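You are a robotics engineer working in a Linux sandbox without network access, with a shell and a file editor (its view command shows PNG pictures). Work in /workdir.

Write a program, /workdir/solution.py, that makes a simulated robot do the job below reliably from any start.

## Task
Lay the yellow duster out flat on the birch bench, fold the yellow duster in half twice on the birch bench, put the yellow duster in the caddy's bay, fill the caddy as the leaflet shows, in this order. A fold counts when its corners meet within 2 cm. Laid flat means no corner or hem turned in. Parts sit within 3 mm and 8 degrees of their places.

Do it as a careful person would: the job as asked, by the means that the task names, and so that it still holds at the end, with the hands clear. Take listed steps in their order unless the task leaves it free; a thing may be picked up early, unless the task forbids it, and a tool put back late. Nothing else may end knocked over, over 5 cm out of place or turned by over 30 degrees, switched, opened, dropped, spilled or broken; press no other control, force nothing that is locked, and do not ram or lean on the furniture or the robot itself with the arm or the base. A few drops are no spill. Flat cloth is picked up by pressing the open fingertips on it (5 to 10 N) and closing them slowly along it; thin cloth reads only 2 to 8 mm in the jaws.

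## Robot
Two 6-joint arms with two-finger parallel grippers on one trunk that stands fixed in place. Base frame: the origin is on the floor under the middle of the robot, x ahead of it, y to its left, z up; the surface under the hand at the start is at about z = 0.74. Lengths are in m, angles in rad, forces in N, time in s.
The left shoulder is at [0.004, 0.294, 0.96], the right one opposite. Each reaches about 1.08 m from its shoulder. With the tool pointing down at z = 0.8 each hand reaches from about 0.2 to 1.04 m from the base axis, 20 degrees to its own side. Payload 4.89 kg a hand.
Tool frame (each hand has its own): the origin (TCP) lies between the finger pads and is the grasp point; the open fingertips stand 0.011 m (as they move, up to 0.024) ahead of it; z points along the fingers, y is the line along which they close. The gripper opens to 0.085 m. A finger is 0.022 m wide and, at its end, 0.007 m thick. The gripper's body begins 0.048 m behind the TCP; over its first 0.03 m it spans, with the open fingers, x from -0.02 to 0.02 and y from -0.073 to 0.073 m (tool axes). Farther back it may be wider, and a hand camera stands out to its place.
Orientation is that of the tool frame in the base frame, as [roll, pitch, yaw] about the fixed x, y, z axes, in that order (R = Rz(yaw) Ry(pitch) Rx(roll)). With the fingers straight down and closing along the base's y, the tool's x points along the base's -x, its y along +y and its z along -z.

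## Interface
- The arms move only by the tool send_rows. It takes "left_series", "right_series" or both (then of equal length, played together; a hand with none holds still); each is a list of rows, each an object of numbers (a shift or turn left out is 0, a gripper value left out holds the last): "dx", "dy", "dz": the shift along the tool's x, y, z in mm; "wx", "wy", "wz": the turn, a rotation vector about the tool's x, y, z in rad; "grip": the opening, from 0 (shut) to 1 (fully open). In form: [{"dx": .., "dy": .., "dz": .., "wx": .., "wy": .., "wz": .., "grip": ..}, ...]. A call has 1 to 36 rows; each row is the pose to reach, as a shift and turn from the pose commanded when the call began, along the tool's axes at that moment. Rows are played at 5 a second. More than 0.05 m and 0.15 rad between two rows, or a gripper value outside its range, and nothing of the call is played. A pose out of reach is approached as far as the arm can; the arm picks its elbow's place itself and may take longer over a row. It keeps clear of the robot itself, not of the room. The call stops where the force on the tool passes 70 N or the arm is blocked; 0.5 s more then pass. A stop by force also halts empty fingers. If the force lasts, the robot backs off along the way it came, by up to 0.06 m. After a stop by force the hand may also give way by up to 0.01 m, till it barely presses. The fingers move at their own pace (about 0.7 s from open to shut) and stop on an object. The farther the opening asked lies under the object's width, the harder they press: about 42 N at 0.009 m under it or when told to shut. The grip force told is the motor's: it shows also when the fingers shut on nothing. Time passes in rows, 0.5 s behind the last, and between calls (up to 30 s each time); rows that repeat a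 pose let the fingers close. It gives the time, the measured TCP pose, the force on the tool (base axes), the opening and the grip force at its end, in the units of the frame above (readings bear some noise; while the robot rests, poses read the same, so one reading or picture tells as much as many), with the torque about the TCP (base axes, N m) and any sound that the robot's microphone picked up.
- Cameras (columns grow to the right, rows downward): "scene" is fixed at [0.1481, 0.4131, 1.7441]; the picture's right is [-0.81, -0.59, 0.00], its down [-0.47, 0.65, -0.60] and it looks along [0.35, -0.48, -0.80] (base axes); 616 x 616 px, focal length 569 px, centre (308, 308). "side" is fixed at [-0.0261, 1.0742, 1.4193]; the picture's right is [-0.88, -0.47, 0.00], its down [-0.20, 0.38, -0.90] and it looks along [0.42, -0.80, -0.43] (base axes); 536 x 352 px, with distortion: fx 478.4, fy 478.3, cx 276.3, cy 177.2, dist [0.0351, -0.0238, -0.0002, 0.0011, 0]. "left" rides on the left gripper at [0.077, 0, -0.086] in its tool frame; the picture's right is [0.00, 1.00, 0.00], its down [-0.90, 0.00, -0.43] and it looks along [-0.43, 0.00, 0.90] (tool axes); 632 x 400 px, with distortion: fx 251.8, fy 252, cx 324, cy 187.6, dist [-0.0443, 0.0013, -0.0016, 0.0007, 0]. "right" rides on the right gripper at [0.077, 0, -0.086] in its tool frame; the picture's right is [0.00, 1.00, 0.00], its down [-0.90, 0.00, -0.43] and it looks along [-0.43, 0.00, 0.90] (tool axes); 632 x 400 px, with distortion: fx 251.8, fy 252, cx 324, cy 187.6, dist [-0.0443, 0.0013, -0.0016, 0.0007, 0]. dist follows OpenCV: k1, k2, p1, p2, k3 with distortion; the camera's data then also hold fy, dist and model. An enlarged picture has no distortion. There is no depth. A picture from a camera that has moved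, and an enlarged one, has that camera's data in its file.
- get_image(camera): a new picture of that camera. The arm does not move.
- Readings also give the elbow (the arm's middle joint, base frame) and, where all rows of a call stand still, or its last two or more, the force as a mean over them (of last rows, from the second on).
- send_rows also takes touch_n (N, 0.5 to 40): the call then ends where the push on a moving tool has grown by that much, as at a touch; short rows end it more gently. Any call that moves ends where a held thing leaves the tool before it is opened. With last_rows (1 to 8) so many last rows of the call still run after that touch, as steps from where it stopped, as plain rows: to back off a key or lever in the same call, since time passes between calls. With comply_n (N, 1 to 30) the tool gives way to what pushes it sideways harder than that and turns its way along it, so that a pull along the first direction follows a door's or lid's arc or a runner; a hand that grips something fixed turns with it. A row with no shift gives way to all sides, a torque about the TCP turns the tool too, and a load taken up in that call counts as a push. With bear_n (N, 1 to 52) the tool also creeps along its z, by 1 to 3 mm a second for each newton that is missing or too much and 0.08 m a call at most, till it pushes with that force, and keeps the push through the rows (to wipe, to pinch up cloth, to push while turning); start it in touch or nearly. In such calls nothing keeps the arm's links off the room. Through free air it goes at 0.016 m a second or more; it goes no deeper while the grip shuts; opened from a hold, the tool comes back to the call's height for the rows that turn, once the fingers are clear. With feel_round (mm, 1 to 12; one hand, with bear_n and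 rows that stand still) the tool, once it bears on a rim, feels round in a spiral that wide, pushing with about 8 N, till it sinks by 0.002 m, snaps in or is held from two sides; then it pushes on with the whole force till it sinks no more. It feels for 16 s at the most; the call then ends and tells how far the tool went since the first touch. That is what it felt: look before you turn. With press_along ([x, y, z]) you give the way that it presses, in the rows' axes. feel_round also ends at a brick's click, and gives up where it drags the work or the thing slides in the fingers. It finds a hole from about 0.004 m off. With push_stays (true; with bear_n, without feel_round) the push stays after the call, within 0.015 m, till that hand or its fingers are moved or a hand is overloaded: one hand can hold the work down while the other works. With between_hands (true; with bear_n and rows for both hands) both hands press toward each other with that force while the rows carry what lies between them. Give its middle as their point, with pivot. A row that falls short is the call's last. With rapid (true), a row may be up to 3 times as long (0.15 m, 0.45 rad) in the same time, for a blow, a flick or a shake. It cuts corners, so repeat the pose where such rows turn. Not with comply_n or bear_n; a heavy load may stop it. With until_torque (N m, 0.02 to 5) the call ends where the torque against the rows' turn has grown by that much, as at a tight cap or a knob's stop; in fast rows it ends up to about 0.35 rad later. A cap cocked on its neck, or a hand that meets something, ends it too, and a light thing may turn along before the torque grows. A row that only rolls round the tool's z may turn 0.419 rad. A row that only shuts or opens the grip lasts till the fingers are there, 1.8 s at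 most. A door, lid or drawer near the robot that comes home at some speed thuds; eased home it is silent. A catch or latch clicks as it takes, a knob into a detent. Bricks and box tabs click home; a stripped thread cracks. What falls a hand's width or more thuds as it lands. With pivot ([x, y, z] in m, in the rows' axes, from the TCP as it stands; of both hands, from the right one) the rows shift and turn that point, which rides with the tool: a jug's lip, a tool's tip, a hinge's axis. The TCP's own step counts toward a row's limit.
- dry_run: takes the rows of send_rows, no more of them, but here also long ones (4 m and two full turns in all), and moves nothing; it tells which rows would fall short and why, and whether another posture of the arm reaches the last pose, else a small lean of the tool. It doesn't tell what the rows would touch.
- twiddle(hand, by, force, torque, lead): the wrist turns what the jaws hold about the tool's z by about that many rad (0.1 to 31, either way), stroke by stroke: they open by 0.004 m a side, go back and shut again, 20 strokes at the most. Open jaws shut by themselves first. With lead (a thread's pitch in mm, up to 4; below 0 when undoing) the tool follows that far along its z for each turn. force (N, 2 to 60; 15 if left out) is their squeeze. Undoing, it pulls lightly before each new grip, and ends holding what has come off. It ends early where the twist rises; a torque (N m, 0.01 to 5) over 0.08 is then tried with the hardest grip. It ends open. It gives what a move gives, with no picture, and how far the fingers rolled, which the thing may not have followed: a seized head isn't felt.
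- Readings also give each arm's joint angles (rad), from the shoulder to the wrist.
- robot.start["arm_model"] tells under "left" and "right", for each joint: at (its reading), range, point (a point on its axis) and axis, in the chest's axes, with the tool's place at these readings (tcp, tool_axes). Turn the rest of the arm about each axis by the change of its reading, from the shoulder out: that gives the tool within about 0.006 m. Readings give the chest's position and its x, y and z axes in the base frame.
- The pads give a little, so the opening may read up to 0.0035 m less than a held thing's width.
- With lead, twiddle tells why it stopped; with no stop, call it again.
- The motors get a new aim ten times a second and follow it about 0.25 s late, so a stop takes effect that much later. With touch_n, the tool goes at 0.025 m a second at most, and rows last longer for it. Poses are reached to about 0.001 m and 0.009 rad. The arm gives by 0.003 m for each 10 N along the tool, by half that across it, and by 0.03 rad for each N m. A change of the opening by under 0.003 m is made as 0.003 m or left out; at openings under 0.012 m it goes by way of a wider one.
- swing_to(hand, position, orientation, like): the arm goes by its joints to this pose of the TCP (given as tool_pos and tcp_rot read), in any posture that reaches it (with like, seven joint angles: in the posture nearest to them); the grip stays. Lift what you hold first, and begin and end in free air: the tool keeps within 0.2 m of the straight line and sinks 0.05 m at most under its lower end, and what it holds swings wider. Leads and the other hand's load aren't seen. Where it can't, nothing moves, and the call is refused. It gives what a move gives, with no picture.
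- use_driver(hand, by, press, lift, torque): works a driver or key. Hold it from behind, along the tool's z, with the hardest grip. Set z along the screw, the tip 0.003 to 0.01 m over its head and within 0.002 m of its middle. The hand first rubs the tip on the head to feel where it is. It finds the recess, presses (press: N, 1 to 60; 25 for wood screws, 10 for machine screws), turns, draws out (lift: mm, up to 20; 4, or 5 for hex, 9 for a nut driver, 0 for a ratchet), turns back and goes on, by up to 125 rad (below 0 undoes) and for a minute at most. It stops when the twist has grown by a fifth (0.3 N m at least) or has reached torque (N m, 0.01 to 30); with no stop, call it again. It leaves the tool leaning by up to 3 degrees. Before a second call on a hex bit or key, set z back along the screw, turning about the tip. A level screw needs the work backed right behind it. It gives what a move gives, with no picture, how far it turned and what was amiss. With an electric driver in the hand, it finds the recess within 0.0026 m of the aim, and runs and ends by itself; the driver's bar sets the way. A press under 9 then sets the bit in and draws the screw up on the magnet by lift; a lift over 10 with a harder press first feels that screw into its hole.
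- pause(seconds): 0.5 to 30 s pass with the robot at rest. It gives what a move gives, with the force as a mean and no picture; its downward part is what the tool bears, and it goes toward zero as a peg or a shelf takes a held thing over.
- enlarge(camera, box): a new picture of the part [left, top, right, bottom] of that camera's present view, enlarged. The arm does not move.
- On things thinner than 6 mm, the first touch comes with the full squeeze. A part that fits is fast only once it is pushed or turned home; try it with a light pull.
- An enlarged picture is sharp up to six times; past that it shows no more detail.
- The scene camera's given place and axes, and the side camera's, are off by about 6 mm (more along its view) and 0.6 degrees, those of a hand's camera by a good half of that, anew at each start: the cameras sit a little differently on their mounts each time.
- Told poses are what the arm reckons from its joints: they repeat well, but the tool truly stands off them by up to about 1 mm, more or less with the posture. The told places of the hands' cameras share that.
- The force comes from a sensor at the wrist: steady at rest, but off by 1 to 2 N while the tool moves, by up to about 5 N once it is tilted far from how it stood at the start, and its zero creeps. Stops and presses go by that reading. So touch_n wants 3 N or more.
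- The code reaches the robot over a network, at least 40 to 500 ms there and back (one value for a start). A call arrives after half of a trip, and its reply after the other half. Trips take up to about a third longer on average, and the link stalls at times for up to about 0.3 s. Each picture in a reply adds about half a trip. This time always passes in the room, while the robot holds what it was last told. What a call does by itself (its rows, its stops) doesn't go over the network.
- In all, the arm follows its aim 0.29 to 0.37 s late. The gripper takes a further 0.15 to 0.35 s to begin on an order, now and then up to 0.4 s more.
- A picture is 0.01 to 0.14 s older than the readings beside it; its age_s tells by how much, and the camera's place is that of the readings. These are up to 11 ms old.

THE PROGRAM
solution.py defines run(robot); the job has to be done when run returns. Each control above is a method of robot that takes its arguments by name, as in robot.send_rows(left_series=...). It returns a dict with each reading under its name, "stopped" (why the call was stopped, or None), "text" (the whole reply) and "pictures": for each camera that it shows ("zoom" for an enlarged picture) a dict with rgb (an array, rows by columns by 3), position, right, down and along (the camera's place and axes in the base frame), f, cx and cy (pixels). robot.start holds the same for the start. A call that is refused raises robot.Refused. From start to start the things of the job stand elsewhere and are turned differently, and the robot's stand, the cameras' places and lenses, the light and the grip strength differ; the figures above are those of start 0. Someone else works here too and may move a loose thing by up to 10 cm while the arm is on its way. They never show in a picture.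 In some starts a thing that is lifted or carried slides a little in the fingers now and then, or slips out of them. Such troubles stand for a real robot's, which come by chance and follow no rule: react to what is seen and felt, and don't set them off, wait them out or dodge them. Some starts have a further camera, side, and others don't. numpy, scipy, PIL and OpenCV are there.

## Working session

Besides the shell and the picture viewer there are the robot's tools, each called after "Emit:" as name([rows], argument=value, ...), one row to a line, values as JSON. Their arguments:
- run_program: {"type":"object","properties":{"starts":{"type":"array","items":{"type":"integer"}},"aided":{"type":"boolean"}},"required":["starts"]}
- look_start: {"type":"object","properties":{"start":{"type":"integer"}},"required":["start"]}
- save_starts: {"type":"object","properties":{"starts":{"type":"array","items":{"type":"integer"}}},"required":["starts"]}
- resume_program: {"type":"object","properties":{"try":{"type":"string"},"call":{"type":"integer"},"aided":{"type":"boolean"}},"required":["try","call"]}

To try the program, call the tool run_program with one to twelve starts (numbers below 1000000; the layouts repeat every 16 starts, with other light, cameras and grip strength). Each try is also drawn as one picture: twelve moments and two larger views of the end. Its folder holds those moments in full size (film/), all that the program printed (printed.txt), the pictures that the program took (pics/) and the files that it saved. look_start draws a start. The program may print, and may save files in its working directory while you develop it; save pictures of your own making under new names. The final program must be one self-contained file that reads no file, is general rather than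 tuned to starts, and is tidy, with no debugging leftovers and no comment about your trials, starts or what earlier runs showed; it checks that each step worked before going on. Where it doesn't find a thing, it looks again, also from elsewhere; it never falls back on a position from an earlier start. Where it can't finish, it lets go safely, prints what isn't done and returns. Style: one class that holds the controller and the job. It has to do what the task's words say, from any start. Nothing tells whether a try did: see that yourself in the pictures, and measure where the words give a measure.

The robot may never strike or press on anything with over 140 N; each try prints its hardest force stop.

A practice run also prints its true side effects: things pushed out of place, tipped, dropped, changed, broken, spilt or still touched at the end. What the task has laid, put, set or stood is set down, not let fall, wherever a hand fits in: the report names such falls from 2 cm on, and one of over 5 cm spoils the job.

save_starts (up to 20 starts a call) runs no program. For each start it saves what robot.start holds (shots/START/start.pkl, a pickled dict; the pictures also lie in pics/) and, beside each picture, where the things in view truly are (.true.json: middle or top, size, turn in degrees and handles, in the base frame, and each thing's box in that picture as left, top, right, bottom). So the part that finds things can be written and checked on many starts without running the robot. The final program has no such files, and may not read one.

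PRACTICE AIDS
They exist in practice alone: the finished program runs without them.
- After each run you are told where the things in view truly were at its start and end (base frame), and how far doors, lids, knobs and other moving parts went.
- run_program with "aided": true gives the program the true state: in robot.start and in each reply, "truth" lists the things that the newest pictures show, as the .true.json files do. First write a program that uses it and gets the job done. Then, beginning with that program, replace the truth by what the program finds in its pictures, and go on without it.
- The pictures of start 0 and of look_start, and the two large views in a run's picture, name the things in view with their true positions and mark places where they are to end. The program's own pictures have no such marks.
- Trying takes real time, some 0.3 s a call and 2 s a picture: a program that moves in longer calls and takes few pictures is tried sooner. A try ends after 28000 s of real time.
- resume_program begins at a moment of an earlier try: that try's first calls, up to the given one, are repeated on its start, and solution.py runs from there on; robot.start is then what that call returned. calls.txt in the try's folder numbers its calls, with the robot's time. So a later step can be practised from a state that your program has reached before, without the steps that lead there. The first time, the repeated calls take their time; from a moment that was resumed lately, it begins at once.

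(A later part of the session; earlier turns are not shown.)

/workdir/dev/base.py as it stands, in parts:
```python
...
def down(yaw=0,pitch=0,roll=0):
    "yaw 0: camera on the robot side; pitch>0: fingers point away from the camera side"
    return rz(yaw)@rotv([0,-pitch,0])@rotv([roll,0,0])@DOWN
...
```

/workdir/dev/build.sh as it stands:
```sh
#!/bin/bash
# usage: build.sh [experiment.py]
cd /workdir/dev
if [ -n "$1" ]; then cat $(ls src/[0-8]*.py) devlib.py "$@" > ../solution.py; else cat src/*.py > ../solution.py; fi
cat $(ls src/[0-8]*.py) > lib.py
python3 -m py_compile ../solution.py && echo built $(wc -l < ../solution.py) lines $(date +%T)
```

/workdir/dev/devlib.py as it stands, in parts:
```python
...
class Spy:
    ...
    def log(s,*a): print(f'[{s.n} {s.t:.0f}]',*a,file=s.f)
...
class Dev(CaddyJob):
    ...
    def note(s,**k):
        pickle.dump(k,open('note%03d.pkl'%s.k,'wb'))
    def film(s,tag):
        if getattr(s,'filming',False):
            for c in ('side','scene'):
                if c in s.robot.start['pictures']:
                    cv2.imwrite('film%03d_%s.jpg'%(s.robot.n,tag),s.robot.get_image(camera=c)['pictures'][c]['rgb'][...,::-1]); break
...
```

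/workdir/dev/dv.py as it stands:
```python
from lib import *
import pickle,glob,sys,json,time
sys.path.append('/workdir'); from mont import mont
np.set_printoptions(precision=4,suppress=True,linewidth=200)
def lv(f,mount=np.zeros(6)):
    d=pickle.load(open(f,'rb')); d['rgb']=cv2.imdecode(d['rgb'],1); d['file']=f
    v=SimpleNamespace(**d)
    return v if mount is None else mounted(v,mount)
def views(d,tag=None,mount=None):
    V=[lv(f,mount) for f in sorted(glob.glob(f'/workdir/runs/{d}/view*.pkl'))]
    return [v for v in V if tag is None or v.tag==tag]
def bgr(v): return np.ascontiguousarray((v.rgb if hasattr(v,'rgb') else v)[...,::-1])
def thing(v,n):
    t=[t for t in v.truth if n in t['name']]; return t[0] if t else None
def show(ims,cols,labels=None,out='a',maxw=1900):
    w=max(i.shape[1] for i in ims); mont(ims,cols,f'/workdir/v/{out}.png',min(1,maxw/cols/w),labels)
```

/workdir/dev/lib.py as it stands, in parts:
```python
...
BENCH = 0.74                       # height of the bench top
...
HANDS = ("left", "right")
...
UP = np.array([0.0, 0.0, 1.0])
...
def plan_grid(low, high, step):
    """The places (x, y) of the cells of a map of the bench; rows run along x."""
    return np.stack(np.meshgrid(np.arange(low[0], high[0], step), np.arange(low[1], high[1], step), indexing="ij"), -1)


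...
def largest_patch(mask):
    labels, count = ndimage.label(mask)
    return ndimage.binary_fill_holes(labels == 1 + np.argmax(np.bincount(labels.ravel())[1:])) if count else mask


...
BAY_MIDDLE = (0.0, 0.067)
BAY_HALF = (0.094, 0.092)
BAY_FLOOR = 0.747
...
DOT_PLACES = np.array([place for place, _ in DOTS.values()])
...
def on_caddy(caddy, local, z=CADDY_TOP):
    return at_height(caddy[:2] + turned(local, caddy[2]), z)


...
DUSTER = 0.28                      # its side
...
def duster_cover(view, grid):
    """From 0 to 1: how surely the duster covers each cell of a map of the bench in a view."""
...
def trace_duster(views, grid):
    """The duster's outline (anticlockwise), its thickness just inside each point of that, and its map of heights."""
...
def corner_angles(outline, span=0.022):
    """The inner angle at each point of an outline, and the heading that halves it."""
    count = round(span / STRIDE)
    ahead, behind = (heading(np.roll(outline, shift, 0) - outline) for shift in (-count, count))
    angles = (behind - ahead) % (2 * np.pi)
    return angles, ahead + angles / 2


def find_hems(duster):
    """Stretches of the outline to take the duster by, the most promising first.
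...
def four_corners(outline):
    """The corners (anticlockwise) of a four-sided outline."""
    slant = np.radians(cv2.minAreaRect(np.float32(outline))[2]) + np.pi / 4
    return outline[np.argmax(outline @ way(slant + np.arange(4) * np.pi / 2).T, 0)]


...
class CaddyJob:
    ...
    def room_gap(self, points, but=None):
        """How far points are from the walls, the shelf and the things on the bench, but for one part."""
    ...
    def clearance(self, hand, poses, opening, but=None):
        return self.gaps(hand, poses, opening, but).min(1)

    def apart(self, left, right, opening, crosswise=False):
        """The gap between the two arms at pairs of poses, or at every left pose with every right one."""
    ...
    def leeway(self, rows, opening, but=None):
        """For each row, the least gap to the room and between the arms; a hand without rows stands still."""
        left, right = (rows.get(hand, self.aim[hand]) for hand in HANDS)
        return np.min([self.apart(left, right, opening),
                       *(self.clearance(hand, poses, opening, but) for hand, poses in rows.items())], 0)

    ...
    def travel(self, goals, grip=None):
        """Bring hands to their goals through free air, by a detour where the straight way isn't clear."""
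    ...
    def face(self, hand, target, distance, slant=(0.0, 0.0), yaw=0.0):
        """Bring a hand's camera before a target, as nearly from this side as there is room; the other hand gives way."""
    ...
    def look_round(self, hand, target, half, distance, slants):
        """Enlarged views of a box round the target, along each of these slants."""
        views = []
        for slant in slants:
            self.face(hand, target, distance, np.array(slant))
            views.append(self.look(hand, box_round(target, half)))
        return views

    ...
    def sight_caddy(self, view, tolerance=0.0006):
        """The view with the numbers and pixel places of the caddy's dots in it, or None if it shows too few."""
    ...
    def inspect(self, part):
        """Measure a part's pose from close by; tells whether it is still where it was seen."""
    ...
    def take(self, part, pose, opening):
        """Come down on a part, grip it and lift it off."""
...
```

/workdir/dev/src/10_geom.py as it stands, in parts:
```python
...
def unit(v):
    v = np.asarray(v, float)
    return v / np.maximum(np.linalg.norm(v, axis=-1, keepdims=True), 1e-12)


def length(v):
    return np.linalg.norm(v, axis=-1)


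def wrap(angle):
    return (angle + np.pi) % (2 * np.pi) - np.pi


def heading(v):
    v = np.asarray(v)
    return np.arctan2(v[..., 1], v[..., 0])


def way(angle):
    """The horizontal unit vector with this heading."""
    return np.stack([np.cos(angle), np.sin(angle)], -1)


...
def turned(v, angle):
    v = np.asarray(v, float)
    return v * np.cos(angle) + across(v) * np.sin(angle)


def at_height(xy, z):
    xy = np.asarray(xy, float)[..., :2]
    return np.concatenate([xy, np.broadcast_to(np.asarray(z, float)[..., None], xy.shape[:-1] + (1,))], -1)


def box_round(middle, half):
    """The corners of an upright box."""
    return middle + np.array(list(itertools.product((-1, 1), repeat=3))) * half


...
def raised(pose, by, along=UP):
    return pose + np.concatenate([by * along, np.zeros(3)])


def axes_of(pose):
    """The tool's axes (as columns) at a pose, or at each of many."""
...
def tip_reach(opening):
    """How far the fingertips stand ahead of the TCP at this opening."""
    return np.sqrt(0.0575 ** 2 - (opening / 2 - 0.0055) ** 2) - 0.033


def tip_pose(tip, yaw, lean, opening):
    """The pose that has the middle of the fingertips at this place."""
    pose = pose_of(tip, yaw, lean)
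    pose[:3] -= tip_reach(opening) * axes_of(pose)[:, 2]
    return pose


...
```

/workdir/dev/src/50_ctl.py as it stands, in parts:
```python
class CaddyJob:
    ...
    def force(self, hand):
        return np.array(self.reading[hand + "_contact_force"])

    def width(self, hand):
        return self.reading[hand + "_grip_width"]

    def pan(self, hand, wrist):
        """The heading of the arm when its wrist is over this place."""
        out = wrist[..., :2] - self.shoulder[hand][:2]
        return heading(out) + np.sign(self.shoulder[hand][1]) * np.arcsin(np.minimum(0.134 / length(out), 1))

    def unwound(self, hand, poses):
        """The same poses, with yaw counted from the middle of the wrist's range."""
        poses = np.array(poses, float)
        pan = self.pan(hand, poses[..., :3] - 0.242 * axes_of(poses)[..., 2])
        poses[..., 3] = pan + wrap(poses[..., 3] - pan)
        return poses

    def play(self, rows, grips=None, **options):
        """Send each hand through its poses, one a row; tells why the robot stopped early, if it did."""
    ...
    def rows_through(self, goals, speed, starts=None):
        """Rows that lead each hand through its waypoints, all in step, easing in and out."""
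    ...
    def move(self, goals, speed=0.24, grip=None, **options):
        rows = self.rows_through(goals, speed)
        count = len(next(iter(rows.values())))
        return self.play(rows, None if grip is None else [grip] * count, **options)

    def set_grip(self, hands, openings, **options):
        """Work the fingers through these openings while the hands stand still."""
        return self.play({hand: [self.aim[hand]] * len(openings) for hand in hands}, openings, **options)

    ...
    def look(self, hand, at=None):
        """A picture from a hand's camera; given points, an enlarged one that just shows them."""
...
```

View /workdir/start0/pics/000_scene.png

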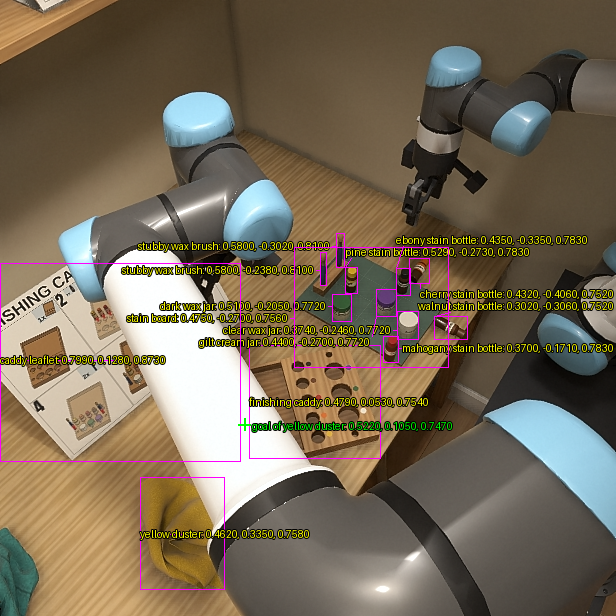

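```bash
cd /workdir/dev; ./build.sh >/dev/null 2>&1; python3 - <<'E'
from dv import *
V=views('010_start10')
for v in (V[0],V[-1]): print(thing(v,'duster'))
print(len(V),[v.tag for v in V])
print([t for t in V[-1].truth if 'goal' in t['name'] or 'bay' in t['name']])
E
cat ../runs/010_start10/log.txt | cut -c1-260; ls ../runs/010_start10 | head -50
```

```text
{'name': 'yellow duster', 'centre': [0.488, 0.304, 0.743], 'corners': [[0.357, 0.443, 0.742], [0.353, 0.17, 0.748], [0.617, 0.171, 0.744], [0.614, 0.435, 0.743]], 'top_z': 0.761, 'own_corners': [[0.353, 0.17, 0.748], [0.617, 0.171, 0.744], [0.614, 0.435, 0.743], [0.357, 0.443, 0.742]], 'lies_open': 0.91}
{'name': 'yellow duster', 'centre': [0.452, 0.312, 0.748], 'corners': [[0.365, 0.372, 0.747], [0.381, 0.244, 0.745], [0.508, 0.249, 0.765], [0.515, 0.387, 0.741]], 'top_z': 0.77, 'own_corners': [[0.365, 0.372, 0.747], [0.376, 0.368, 0.741], [0.382, 0.354, 0.741], [0.419, 0.39, 0.742]], 'lies_open': 0.27}
24 ['', 'p', 'r', 'p', 'r', 'p', 'r', 'p', 'r', 'fo0', 'fo0', 'fo0', 'fo0', 'fo0', 'fo1', 'fo1', 'fo1', 'fo1', 'fo1', 'fo2', 'fo2', 'fo2', 'fo2', 'fo2']
[{'name': "caddy's bay", 'top': [0.417, -0.087, 0.747], 'size': [0.186, 0.182], 'yaw': 176.0}]
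[1 0]  duster [[0.353, 0.17, 0.748], [0.617, 0.171, 0.744], [0.614, 0.435, 0.743], [0.357, 0.443, 0.742]] 0.91 0.761
[8 215] V 3 0.026 0.04 0 0.0005 -> w 0.0 F [np.float64(1.9), (1.8, 0.0288), (0.8, 0.0182), (7.0, 0.0096), (44.7, 0.0)]
[12 220]  duster [[0.347, 0.174, 0.748], [0.617, 0.172, 0.744], [0.614, 0.439, 0.742], [0.352, 0.446, 0.742]] 0.94 0.757
[17 228]    ! send_rows ['stopped in row 1 (left hand): the force on the tool passed its limit at 70 N (the readings are from after the stop); the commanded pose is now the measured one']
[19 232] V 3 0.026 0.04 0 0.003 -> w 0.0 F [np.float64(9.0), (-0.1, 0.0285), (-0.2, 0.0154), (25.9, 0.0083), (-0.7, 0.0)]
[23 238]  duster [[0.34, 0.179, 0.747], [0.613, 0.176, 0.744], [0.612, 0.449, 0.741], [0.348, 0.451, 0.742]] 0.98 0.752
[27 246]    ! send_rows ['stopped in row 2 (left hand): the force on the tool passed its limit at 70 N (the readings are from after the stop); the commanded pose is now the measured one']
[30 253] V 3 0.032 0.04 0.785 0.001 -> w 0.0 F [np.float64(3.3), (1.6, 0.0272), (17.0, 0.0182), (-1.3, 0.0083), (17.3, 0.0)]
[34 259]  duster [[0.339, 0.18, 0.747], [0.611, 0.177, 0.744], [0.612, 0.45, 0.741], [0.342, 0.455, 0.741]] 0.98 0.751
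[40 270]    ! send_rows ['stopped in row 2 (left hand): the force on the tool passed its limit at 70 N (the readings are from after the stop); the commanded pose is now the measured one']
[41 273] V 3 0.034 0.055 0 0.001 -> w 0.0083 F [np.float64(8.0), (2.1, 0.0397), (27.1, 0.0291), (1.6, 0.0112), (2.1, 0.0083)]
[45 280]  duster [[0.332, 0.181, 0.748], [0.604, 0.193, 0.744], [0.587, 0.467, 0.741], [0.335, 0.441, 0.761]] 0.95 0.762
[55 291]  duster [[0.332, 0.181, 0.748], [0.604, 0.193, 0.744], [0.587, 0.467, 0.741], [0.335, 0.441, 0.761]] 0.95 0.762
[55 291] corners [[0.5826890421850394, 0.4654518821053303], [0.3341566205365313, 0.44473745908875095], [0.33305584427780954, 0.1840413800550943], [0.6021747893342827, 0.19672117027548652]]
[55 291] fold {'left': array([ 0.459 ,  0.4391,  0.7651, -1.5361,  0.    , -0.    ]), 'right': array([ 0.4671,  0.2064,  0.7651,  1.6055, -0.    ,  0.    ])} {'left': 0, 'right': 0} -1.1102230246251565e-16
[58 304] pinched [0.0019, 0.0019]
[60 308]    ! send_rows ["stopped in row 4 (right hand): the force on the tool changed by as much as was asked; the commanded pose now lies on the row's line, as far along as the tool got"]
[60 308] stretch 0.2288729573015476 0.2373313798011152 [-0.3 -2.9  0.5] [-0.5  1.9 -0.2]
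[66 316] ok True
[76 328]  duster [[0.394, 0.162, 0.75], [0.393, 0.177, 0.741], [0.397, 0.449, 0.741], [0.367, 0.435, 0.745]] 0.52 0.757
[76 328] fold {'left': array([0.3922, 0.3018, 0.7672, 0.108 , 0.2485, 0.0269]), 'right': array([ 0.4964,  0.3131,  0.7651,  3.2495, -0.    , -0.    ])} {'left': 0, 'right': 0.25} -1.1102230246251565e-16
[79 352] pinched [0.0026, 0.0029]
[81 358]    ! send_rows ["stopped in row 4 (left hand): the force on the tool changed by as much as was asked; the commanded pose now lies on the row's line, as far along as the tool got"]
[81 358] stretch 0.0955926116609119 0.10061904799000215 [-0.2 -1.8  0.9] [-0.1  1.6 -0.4]
[87 366] ok True
[97 380]  duster [[0.365, 0.372, 0.747], [0.376, 0.368, 0.741], [0.382, 0.354, 0.741], [0.419, 0.39, 0.742]] 0.27 0.77
calls.txt
film
film.png
film061_hang.jpg
film063_laid.jpg
film082_hang.jpg
film084_laid.jpg
log.txt
note014.pkl
note019.pkl
pics
printed.txt
solution.py
view001.pkl
view002.pkl
view003.pkl
view004.pkl
view005.pkl
view006.pkl
view007.pkl
view008.pkl
view009.pkl
view010.pkl
view011.pkl
view012.pkl
view013.pkl
view014.pkl
view015.pkl
view016.pkl
view017.pkl
view018.pkl
view019.pkl
view020.pkl
view021.pkl
view022.pkl
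view023.pkl
view024.pkl
```

```bash
cd /workdir/dev; python3 vc.py 5 008_start0 008_start3 008_start4 008_start5 008_start13 2>&1 | tail -5
```

```text
(no output)
```

View /workdir/v/a.png

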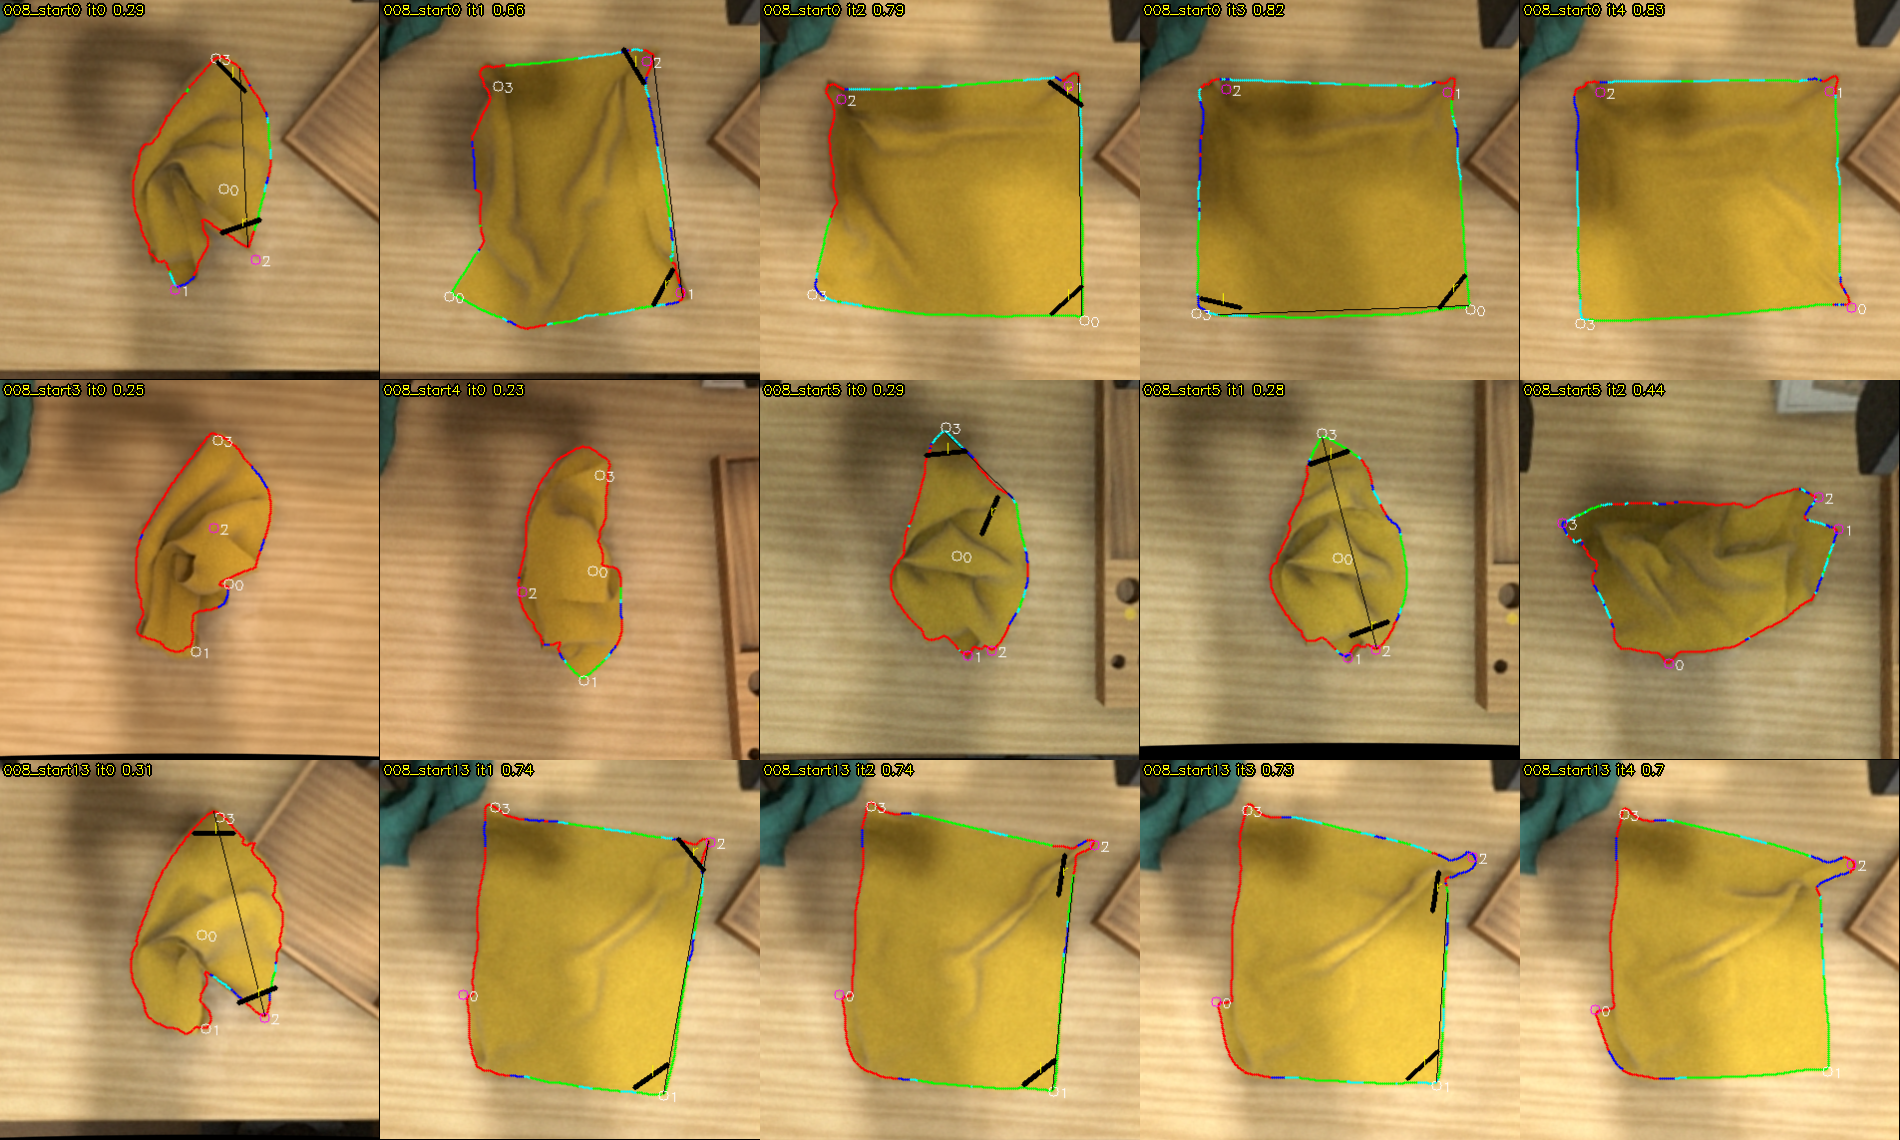

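```bash
cd /workdir/dev; cp src/60_cloth.py old_60_cloth.txt; cat > src/60_cloth.py <<'E'

    # ------------------------------------------------------------ carrying cloth

    @staticmethod
    def hands_at(plan, stations):
        """The poses of a plan's hands at stations.

        A station is the place between their fingertips, the heading and length of their line, and their lean backward.
        """
        return {hand: np.array([tip_pose((*((x, y) + side * gap / 2 * way(line)), z), line + plan.twists[hand],
                                         -side * plan.splays[hand] * way(line) - tilt * way(plan.drag), 0)
                                for x, y, z, line, gap, tilt in stations])
                for hand, side in zip(HANDS, (1, -1)) if hand in plan.pinches}

    @staticmethod
    def laying(plan, gap):
        """Stations that lay hanging cloth down by drawing it along."""
        return [(*(plan.end[:2] - back * way(plan.drag)), plan.end[2] + up, plan.line, gap, tilt * plan.tilt)
                for back, up, tilt in ((plan.run, plan.hang + plan.above, 0), (plan.run, plan.hang, 0), (0.035, 0.022, 1), (0, 0, 1))]

    def pinch_choices(self, hand, holds):
        """Places, poses and costs of the ways in which a hand can pinch at one of these holds (place, yaw, cost)."""
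        choices = [(self.floor(place, 0), yaw + turn, cost + abs(lean), lean) for place, yaw, cost in holds
                   for turn in (0, np.pi) for lean in (0, -0.25, 0.25, -0.45, 0.45, -0.6, 0.6)]
        poses = self.unwound(hand, [tip_pose(place + UP * (0.005 + 0.011 * abs(np.sin(lean))), yaw, lean * way(yaw), PINCH)
                                    for place, yaw, _, lean in choices])
        clear = np.minimum(self.clearance(hand, poses, PINCH), self.clearance(hand, raised(poses, 0.06), PINCH)) > 0.004
        return (np.array([choice[0] for choice in choices])[clear], poses[clear],
                np.array([choice[2] for choice in choices])[clear])

    def two_hand_plans(self, holds, ends):
        """Ways for the two hands to take cloth by two holds to one of the ends, with their costs.

        An end is the place between the hands, the heading of the drag, that from the first hold to the second, and a cost.
        """
        for order in ((0, 1), (1, 0)):
            places, poses, costs = zip(*(self.pinch_choices(hand, holds[number]) for hand, number in zip(HANDS, order)))
            if not all(map(len, poses)):
                continue
            between = self.apart(*poses, PINCH, crosswise=True)
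            for end, drag, line, cost in ends:
                line = line + np.pi * order[1]
                turn = wrap(line - heading(places[0][0] - places[1][0]))
                if abs(turn) > 2.1 or np.sin(line) < -0.3:
                    continue
                left, right = (np.where(np.abs(poses[k][:, 3] + turn - self.pan(hand, end)) < 2.8, costs[k], np.inf)
                               for k, hand in enumerate(HANDS))
                total = left[:, None] + right + 0.2 * abs(turn) + np.where(between > 0.012, -8 * np.minimum(between, 0.04), np.inf)
                for i, j in zip(*np.unravel_index(np.argsort(total, axis=None)[:8], total.shape)):
                    span = places[0][i] - places[1][j]
                    yield SimpleNamespace(pinches={"left": poses[0][i], "right": poses[1][j]}, middle=(places[0][i] + places[1][j]) / 2,
                                          first=heading(span), line=heading(span) + wrap(line - heading(span)), gap=length(span),
                                          end=end, drag=drag, cost=cost + total[i, j])

    def one_hand_plans(self, holds, ends):
        """Ways for the left hand to take cloth by a hold to one of the ends: its place, the drag, the cloth's turn and a cost."""
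        for (place, pose, cost), (end, drag, turn, more) in itertools.product(zip(*self.pinch_choices("left", holds)), ends):
            if abs(pose[3] + wrap(turn) - self.pan("left", end)) < 2.8:
                yield SimpleNamespace(pinches={"left": pose}, middle=place, first=0, line=wrap(turn), gap=0, end=end, drag=drag,
                                      cost=cost + more + 0.2 * abs(wrap(turn)) + 0.1 * abs(pose[3]))

    def plan_carry(self, holds, ends, hang, run, tilt=0.0, slack=0.0, above=0.005):
        """The best way to pinch cloth at one or two holds, lift it and lay it down; or None.

        It hangs down and is drawn along by so much, with the hands leaning by tilt and their line slack by so much at first.
        """
        plans = self.two_hand_plans(holds, ends) if len(holds) == 2 else self.one_hand_plans(holds[0], ends)
        for plan in sorted(plans, key=lambda plan: plan.cost)[:40]:
            plan.hang, plan.run, plan.tilt, plan.above, plan.gap = hang, run, tilt, above, max(plan.gap - slack, 0)
            if plan.cost < np.inf and self.plan_way(plan):
                return plan
        return None

    def plan_way(self, plan):
        """Complete a plan with the hands' way from the pinches to where they lay the cloth; tells whether one is clear."""
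        lay = self.laying(plan, plan.gap)
        lifted = np.array([*plan.middle[:2], min(lay[0][2], BENCH + 0.2), plan.first, plan.gap, 0])
        over = np.linspace(lifted, lay[0], 2 + int(abs(plan.line - plan.first) / 0.35))
        plan.twists = {hand: pose[3] - plan.first for hand, pose in plan.pinches.items()}
        for splays in sorted(itertools.product((0, 0.25, 0.5), (0, 0.25, 0.45, 0.6)), key=sum) if plan.gap else [(0, 0)]:
            plan.splays = dict(zip(HANDS, splays))
            if self.leeway(self.hands_at(plan, lay), 0.02).min() < (0.012 if plan.end[2] < BENCH + 0.015 else 0.004):
                continue
            ways = {hand: np.vstack([raised(plan.pinches[hand], 0.02), poses])
                    for hand, poses in self.hands_at(plan, [*over, *lay[1:]]).items()}
            rows = self.rows_through(ways, 0.24, {hand: poses[0] for hand, poses in ways.items()})
            if self.leeway(rows, 0.012).min() > 0.004:
                plan.lift = {hand: poses[:-3] for hand, poses in ways.items()}
                return True
        return False

    def stroke(self, shifts, openings, force):
        """Press the fingertips on the cloth, and shift the hands while the fingers go from one opening to another."""
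        progress = np.array([0, 0, 0, *np.linspace(0, 1, 9), 1, 1])
        rows = {hand: [raised(self.aim[hand], share, at_height(shift, 0)) for share in [0, *progress[:-1]]]
                for hand, shift in shifts.items()}
        return self.play(rows, np.interp(progress, (0, 1), openings), bear_n=force)

    def pinch(self, poses, shift=(0.0, 0.0)):
        """Press the open fingertips on the cloth and close them along it; tells whether all hands hold some."""
        self.travel({hand: raised(pose, 0.06) for hand, pose in poses.items()}, PINCH)
        self.move(poses, 0.08)
        self.stroke(dict.fromkeys(poses, shift), (PINCH, 0), 7)
        self.log('pinched', [self.width(hand) for hand in poses])
        return all(self.width(hand) > 0.0006 for hand in poses)

    def smooth_out(self, shifts):
        """Let go by spreading the pinched cloth flat under the fingertips, and lift the hands off it."""
        self.stroke(shifts, (0, PINCH), 4)
        self.move({hand: raised(self.aim[hand], 0.07) for hand in shifts}, 0.1)

    def tips(self, hand):
        return self.aim[hand][:3] + tip_reach(self.opening[hand]) * axes_of(self.aim[hand])[:, 2]

    def stretch(self, plan):
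        """Draw the hanging cloth taut between the hands."""
        gaps = np.arange(plan.gap, min(plan.gap + 0.25, 1.3 * DUSTER), 0.015)
        gaps = [gap for gap in gaps if self.leeway(self.hands_at(plan, self.laying(plan, gap)), 0.02).min() > 0.004]
        if len(gaps) > 1:
            self.move(self.hands_at(plan, self.laying(plan, max(gaps))[:1]), 0.012, touch_n=3)
            self.log('stretch', plan.gap, max(gaps), length(self.tips("left") - self.tips("right")), self.force('left'), self.force('right'))
            plan.gap = max(length(self.tips("left") - self.tips("right")) - 0.006, plan.gap)
            self.move(self.hands_at(plan, self.laying(plan, plan.gap)[:1]), 0.05)

    def carry(self, plan, shift=(0.0, 0.0)):
        """Pinch the cloth, lift it, lay it down and let it go; tells whether the hands got hold of it."""
        hands = list(plan.pinches)
        self.note(pinches=plan.pinches, **getattr(plan, 'notes', {}))
        self.log('plan', 'cost', plan.cost, 'splay', plan.splays, 'first', plan.first, 'line', plan.line, 'drag', plan.drag, plan.end)
        if not self.pinch(plan.pinches, shift):
            self.smooth_out(dict.fromkeys(hands, -np.array(shift)))
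            return False
        held = not self.move(plan.lift, 0.14)
        if held and len(hands) == 2:
            self.stretch(plan)
        self.film('hang')
        self.log('hang', held, [self.width(hand) for hand in hands])
        held = not self.move(self.hands_at(plan, self.laying(plan, plan.gap)[1:]), 0.12)
        if not held:
            self.move(self.hands_at(plan, self.laying(plan, plan.gap)[3:]), 0.12)
        self.film('laid')
        self.duster = plan.end[:2] - plan.run / 2 * way(plan.drag)
        if plan.tilt:
            self.set_grip(hands, [0.016] * 3)
            self.move({hand: raised(self.aim[hand], -0.05, axes_of(self.aim[hand])[:, 2]) for hand in hands}, 0.06)
        else:
            shifts = {}
            for hand, side in zip(hands, (1, -1) if len(hands) == 2 else (0,)):
                outward = np.array([way(plan.drag), side * way(plan.line)])
                shifts[hand] = (PINCH / 2 * np.abs(outward @ axes_of(self.aim[hand])[:2, 1]) + 0.004) @ outward
            self.smooth_out(shifts)
        return True

    # ------------------------------------------------------------ the duster

    def see_duster(self):
        """Find the duster, look at it from four sides and trace it; the caddy is sighted on the way."""
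        for near in (self.duster, *(self.corner + offset for offset in ((0.22, 0.9), (0.22, 0.45), (0.45, 0.9)))):
            self.face("left", at_height(near, BENCH), 0.46)
            grid = plan_grid(near - 0.32, near + 0.32, 0.002)
            cells = grid[largest_patch(ndimage.binary_closing(duster_cover(self.look("left"), grid, BENCH) > 0.4, iterations=2))]
            if len(cells) > 1500:
                break
        else:
            raise RuntimeError("the duster isn't to be seen")
        self.sight_caddy(self.look("left", box_round(on_caddy(self.caddy, DOT_PLACES.mean(0)), (0.15, 0.15, 0))))
        low, high = cells.min(0) - 0.015, cells.max(0) + 0.015
        self.duster = (low + high) / 2
        floor = BAY_FLOOR if self.in_bay(self.duster) else BENCH
        half = (high - low) / 2
        views = self.look_round("left", at_height(self.duster, floor + 0.01), (*half, 0.01), np.clip(2.7 * half.max(), 0.3, 0.43),
                                0.27 * way(np.radians([0, 90, 180, 270])))
        return trace_duster(views, plan_grid(low - 0.01, high + 0.01, 0.001), floor)

    def in_bay(self, places):
        offsets = turned(places - on_caddy(self.caddy, BAY_MIDDLE)[:2], -self.caddy[2])
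        return np.all(np.abs(offsets) < np.add(BAY_HALF, 0.003))

    def lane(self, half, yaw):
        """The middle of the freest stretch of bench of this half size and heading that both hands reach, and a cost."""
        spots = plan_grid(self.corner + (0.14, 0.6), self.corner + (0.31, 1.12), 0.01).reshape(-1, 2)
        cells = plan_grid((-1, -1), (1.1, 1.1), 0.2).reshape(-1, 2)
        places = spots[:, None] + turned(cells[np.abs(cells).max(1) > 0.9] * half, yaw)
        gaps = np.minimum(self.room_gap(at_height(places, BENCH + 0.003)), places[..., 0] - self.corner[0] - 0.01).min(1)
        costs = 30 * np.maximum(0.045 - gaps, 0) + 3 * length(spots - self.shoulder["right"][:2])
        return spots[np.argmin(costs)], costs.min()

    @staticmethod
    def holds_at(duster, point, turning, deeper):
        """Ways to pinch the cloth at a point of its outline; the hem to be held lies to this side of the inward heading."""
        angles, inward = corner_angles(duster.outline)
        place, angle, inward = duster.outline[point], angles[point], inward[point]
        if angle > 2.1:
            return [(place + (0.014 + deeper + PINCH / 2 * abs(np.sin(turn))) * way(inward), inward + turn, 0.3 * abs(turn))
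                    for turn in (0, -0.5, 0.5, -1.0, 1.0, 1.57)]
        flat = angle > 1.3 and np.median(np.take(duster.thickness, range(point - 12, point + 13), mode="wrap")) < 0.0045
        holds = [(place + ((0.034 if flat else 0.024) + deeper) * way(inward), inward + turn, 0.5 * flat + 2 * abs(turn))
                 for turn in (0, -0.3, 0.3, -0.7, 0.7)]
        for side, cost in ((turning, 0), (-turning, 0.9)) if flat and turning else ():
            hem, other = inward + side * np.pi / 4, inward - side * np.pi / 4
            holds.append((place + 0.017 * way(hem) + (0.033 + deeper) * way(other), hem, cost))
        return holds

    def spread(self, duster, deeper):
        """Take the duster by the ends of its best hem, else by one point, and lay it down anew."""
        lanes = [(*self.lane((0.16, 0.14), yaw), yaw) for yaw in np.arange(-0.45, 0.46, 0.15)]
        middle, cost, yaw = min(lanes, key=lambda lane: lane[1] + 0.5 * abs(lane[2]))
        ends = [(at_height(middle + 0.11 * way(drag), BENCH + 0.006), drag) for drag in (yaw, yaw + np.pi)]
        for score, first, last in find_hems(duster)[:10]:
            hang = np.hypot(DUSTER - 0.015, max(DUSTER - length(duster.outline[last] - duster.outline[first]), 0))
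            plan = self.plan_carry([self.holds_at(duster, first, -1, deeper), self.holds_at(duster, last, 1, deeper)],
                                   [(end, drag, drag + np.pi / 2, 0) for end, drag in ends], hang, 0.275, slack=0.02)
            self.log('hem', round(score, 3), duster.outline[[first, last]].tolist(), plan and plan.cost)
            if plan:
                plan.notes = dict(hem=[(duster.outline[first],), (duster.outline[last],)])
                return self.carry(plan)
        angles, inward = corner_angles(duster.outline)
        for point in np.argsort(angles + 30 * duster.thickness)[::4]:
            plan = self.plan_carry([self.holds_at(duster, point, 0, deeper)],
                                   [(end, drag, drag + np.pi - inward[point], 0) for end, drag in ends], 0.35, 0.275)
            if plan:
                return self.carry(plan)
        raise RuntimeError("the duster lies where no hand can take it")

    @staticmethod
    def fold_holds(first, second, deeper=0.0):
        """The holds at the two ends of a fold's line."""
        return [[(place + (0.017 + deeper) * unit(other - place), heading(other - place), 0)]
                for place, other in ((first, second), (second, first))]

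    def fold_ends(self, size, lines):
        """Ends at which folded cloth of this size (along the drag, along the fold) can be laid with its fold on these headings."""
        for line in lines:
            middle, cost = self.lane(np.array(size) / 2 + (0.015, 0), line + np.pi / 2)
            for drag in (line - np.pi / 2, line + np.pi / 2):
                yield middle, at_height(middle + (size[0] / 2 - 0.012) * way(drag), BENCH + 0.012), drag, line, cost

    def fold(self, lines, ends, hang):
        """Halve the cloth: pinch it at the ends of one of the lines, lift it and lay it down."""
        ends = [(end, drag, line + turn, cost) for end, drag, line, cost in ends for turn in (0, np.pi)]
        plans = [self.plan_carry(holds, ends, hang, hang + 0.022, 0.6, 0.004, 0.01) for holds in lines]
        if not any(plans):
            raise RuntimeError("the hands have no room to fold the duster")
        return self.carry(min(filter(None, plans), key=lambda plan: plan.cost))

    def fold_first(self, duster, deeper):
        """Fold the flat duster, and lay it so that the hands can fold it again."""
        corners, ends = four_corners(duster.outline), []
        middles = (corners + np.roll(corners, 1, 0)) / 2
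        for middle, end, drag, line, cost in self.fold_ends((DUSTER / 2, DUSTER), np.radians([50, 65, 90, 125, 140, 155])):
            holds = self.fold_holds(middle + DUSTER / 4 * way(drag), middle - DUSTER / 4 * way(drag))
            plans = self.two_hand_plans(holds, [(end, 0, heading, 0) for heading in (1.9, -1.2)])
            ends.append((end, drag, line, cost + min((plan.cost for plan in plans), default=9)))
        return self.fold([self.fold_holds(middles[k], middles[k + 2], deeper) for k in (0, 1)], ends, DUSTER / 2)

    def fold_second(self, duster, deeper):
        """Fold the halved duster across its fold."""
        corners = four_corners(duster.outline)
        middles = (corners + np.roll(corners, 1, 0)) / 2
        k = int(length(middles[3] - middles[1]) < length(middles[2] - middles[0]))
        ends = [(end, drag, line, cost + 0.3 * abs(line - 1.9))
                for _, end, drag, line, cost in self.fold_ends((DUSTER / 2, DUSTER / 2), np.radians([70, 90, 110, 130]))]
        return self.fold([self.fold_holds(middles[k], middles[k + 2], deeper + 0.003)], ends, DUSTER / 2)

    def stow(self, duster, deeper, spine, variant):
        """Take the folded duster by its last fold and lay it in the bay."""
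        corners = four_corners(duster.outline)
        k = np.argmax((corners + np.roll(corners, -1, 0)) @ way(spine))
        first, second, third, fourth = np.roll(corners, -k, 0)
        along, outward = unit(second - first), unit(first + second - third - fourth)
        depth, bay = length(first + second - third - fourth) / 2, on_caddy(self.caddy, BAY_MIDDLE)[:2]
        drags = self.caddy[2] + np.arange(4) * np.pi / 2
        if variant == 'A':
            holds = [[((first + second) / 2 - (0.010 + deeper) * outward, heading(outward), 0)]]
            ends = [(at_height(bay + (depth / 2 - 0.018) * way(drag), BAY_FLOOR + 0.009), drag, drag - heading(outward), 0) for drag in drags]
            plan, shift = self.plan_carry(holds, ends, depth - 0.005, depth, 0, 0, 0.04), (0, 0)
        elif variant == 'B':
            holds = [[((first + second) / 2 - (0.02 + deeper) * outward, heading(along), 0)]]
            ends = [(at_height(bay + (depth / 2 - 0.025) * way(drag), BAY_FLOOR + 0.014), drag, drag - heading(outward), 0) for drag in drags]
            plan, shift = self.plan_carry(holds, ends, depth - 0.03, depth - 0.015, 0.5, 0, 0.04), -0.02 * outward
        else:
            holds = self.fold_holds(first - (0.02 + deeper) * outward, second - (0.02 + deeper) * outward, 0.005)
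            ends = [(at_height(bay + (depth / 2 - 0.025) * way(drag), BAY_FLOOR + 0.014), drag, drag + np.pi / 2, 0) for drag in drags]
            plan, shift = self.plan_carry(holds, ends, depth - 0.03, depth - 0.015, 0.5, 0.004, 0.04), -0.02 * outward
        if not plan:
            raise RuntimeError("the hands have no room to put the duster in the bay")
        return self.carry(plan, shift)
E
python3 - <<'E'
from ed import *
import inspect; print(inspect.getsource(sub)); print(inspect.getsource(between))
E
```

```text
def sub(f,a,b,n=1):
    p='/workdir/dev/'+(f if f.startswith(('dev','e')) else 'src/'+f); s=open(p).read(); assert a in s,(f,a); assert n==0 or s.count(a)==n,(f,a,s.count(a)); open(p,'w').write(s.replace(a,b))

def between(f,a,b,new):
    p='/workdir/dev/'+(f if f.startswith(('dev','e')) else 'src/'+f); s=open(p).read(); i=s.index(a); j=s.index(b,i+1) if b else len(s); open(p,'w').write(s[:i]+new+s[j:])
```

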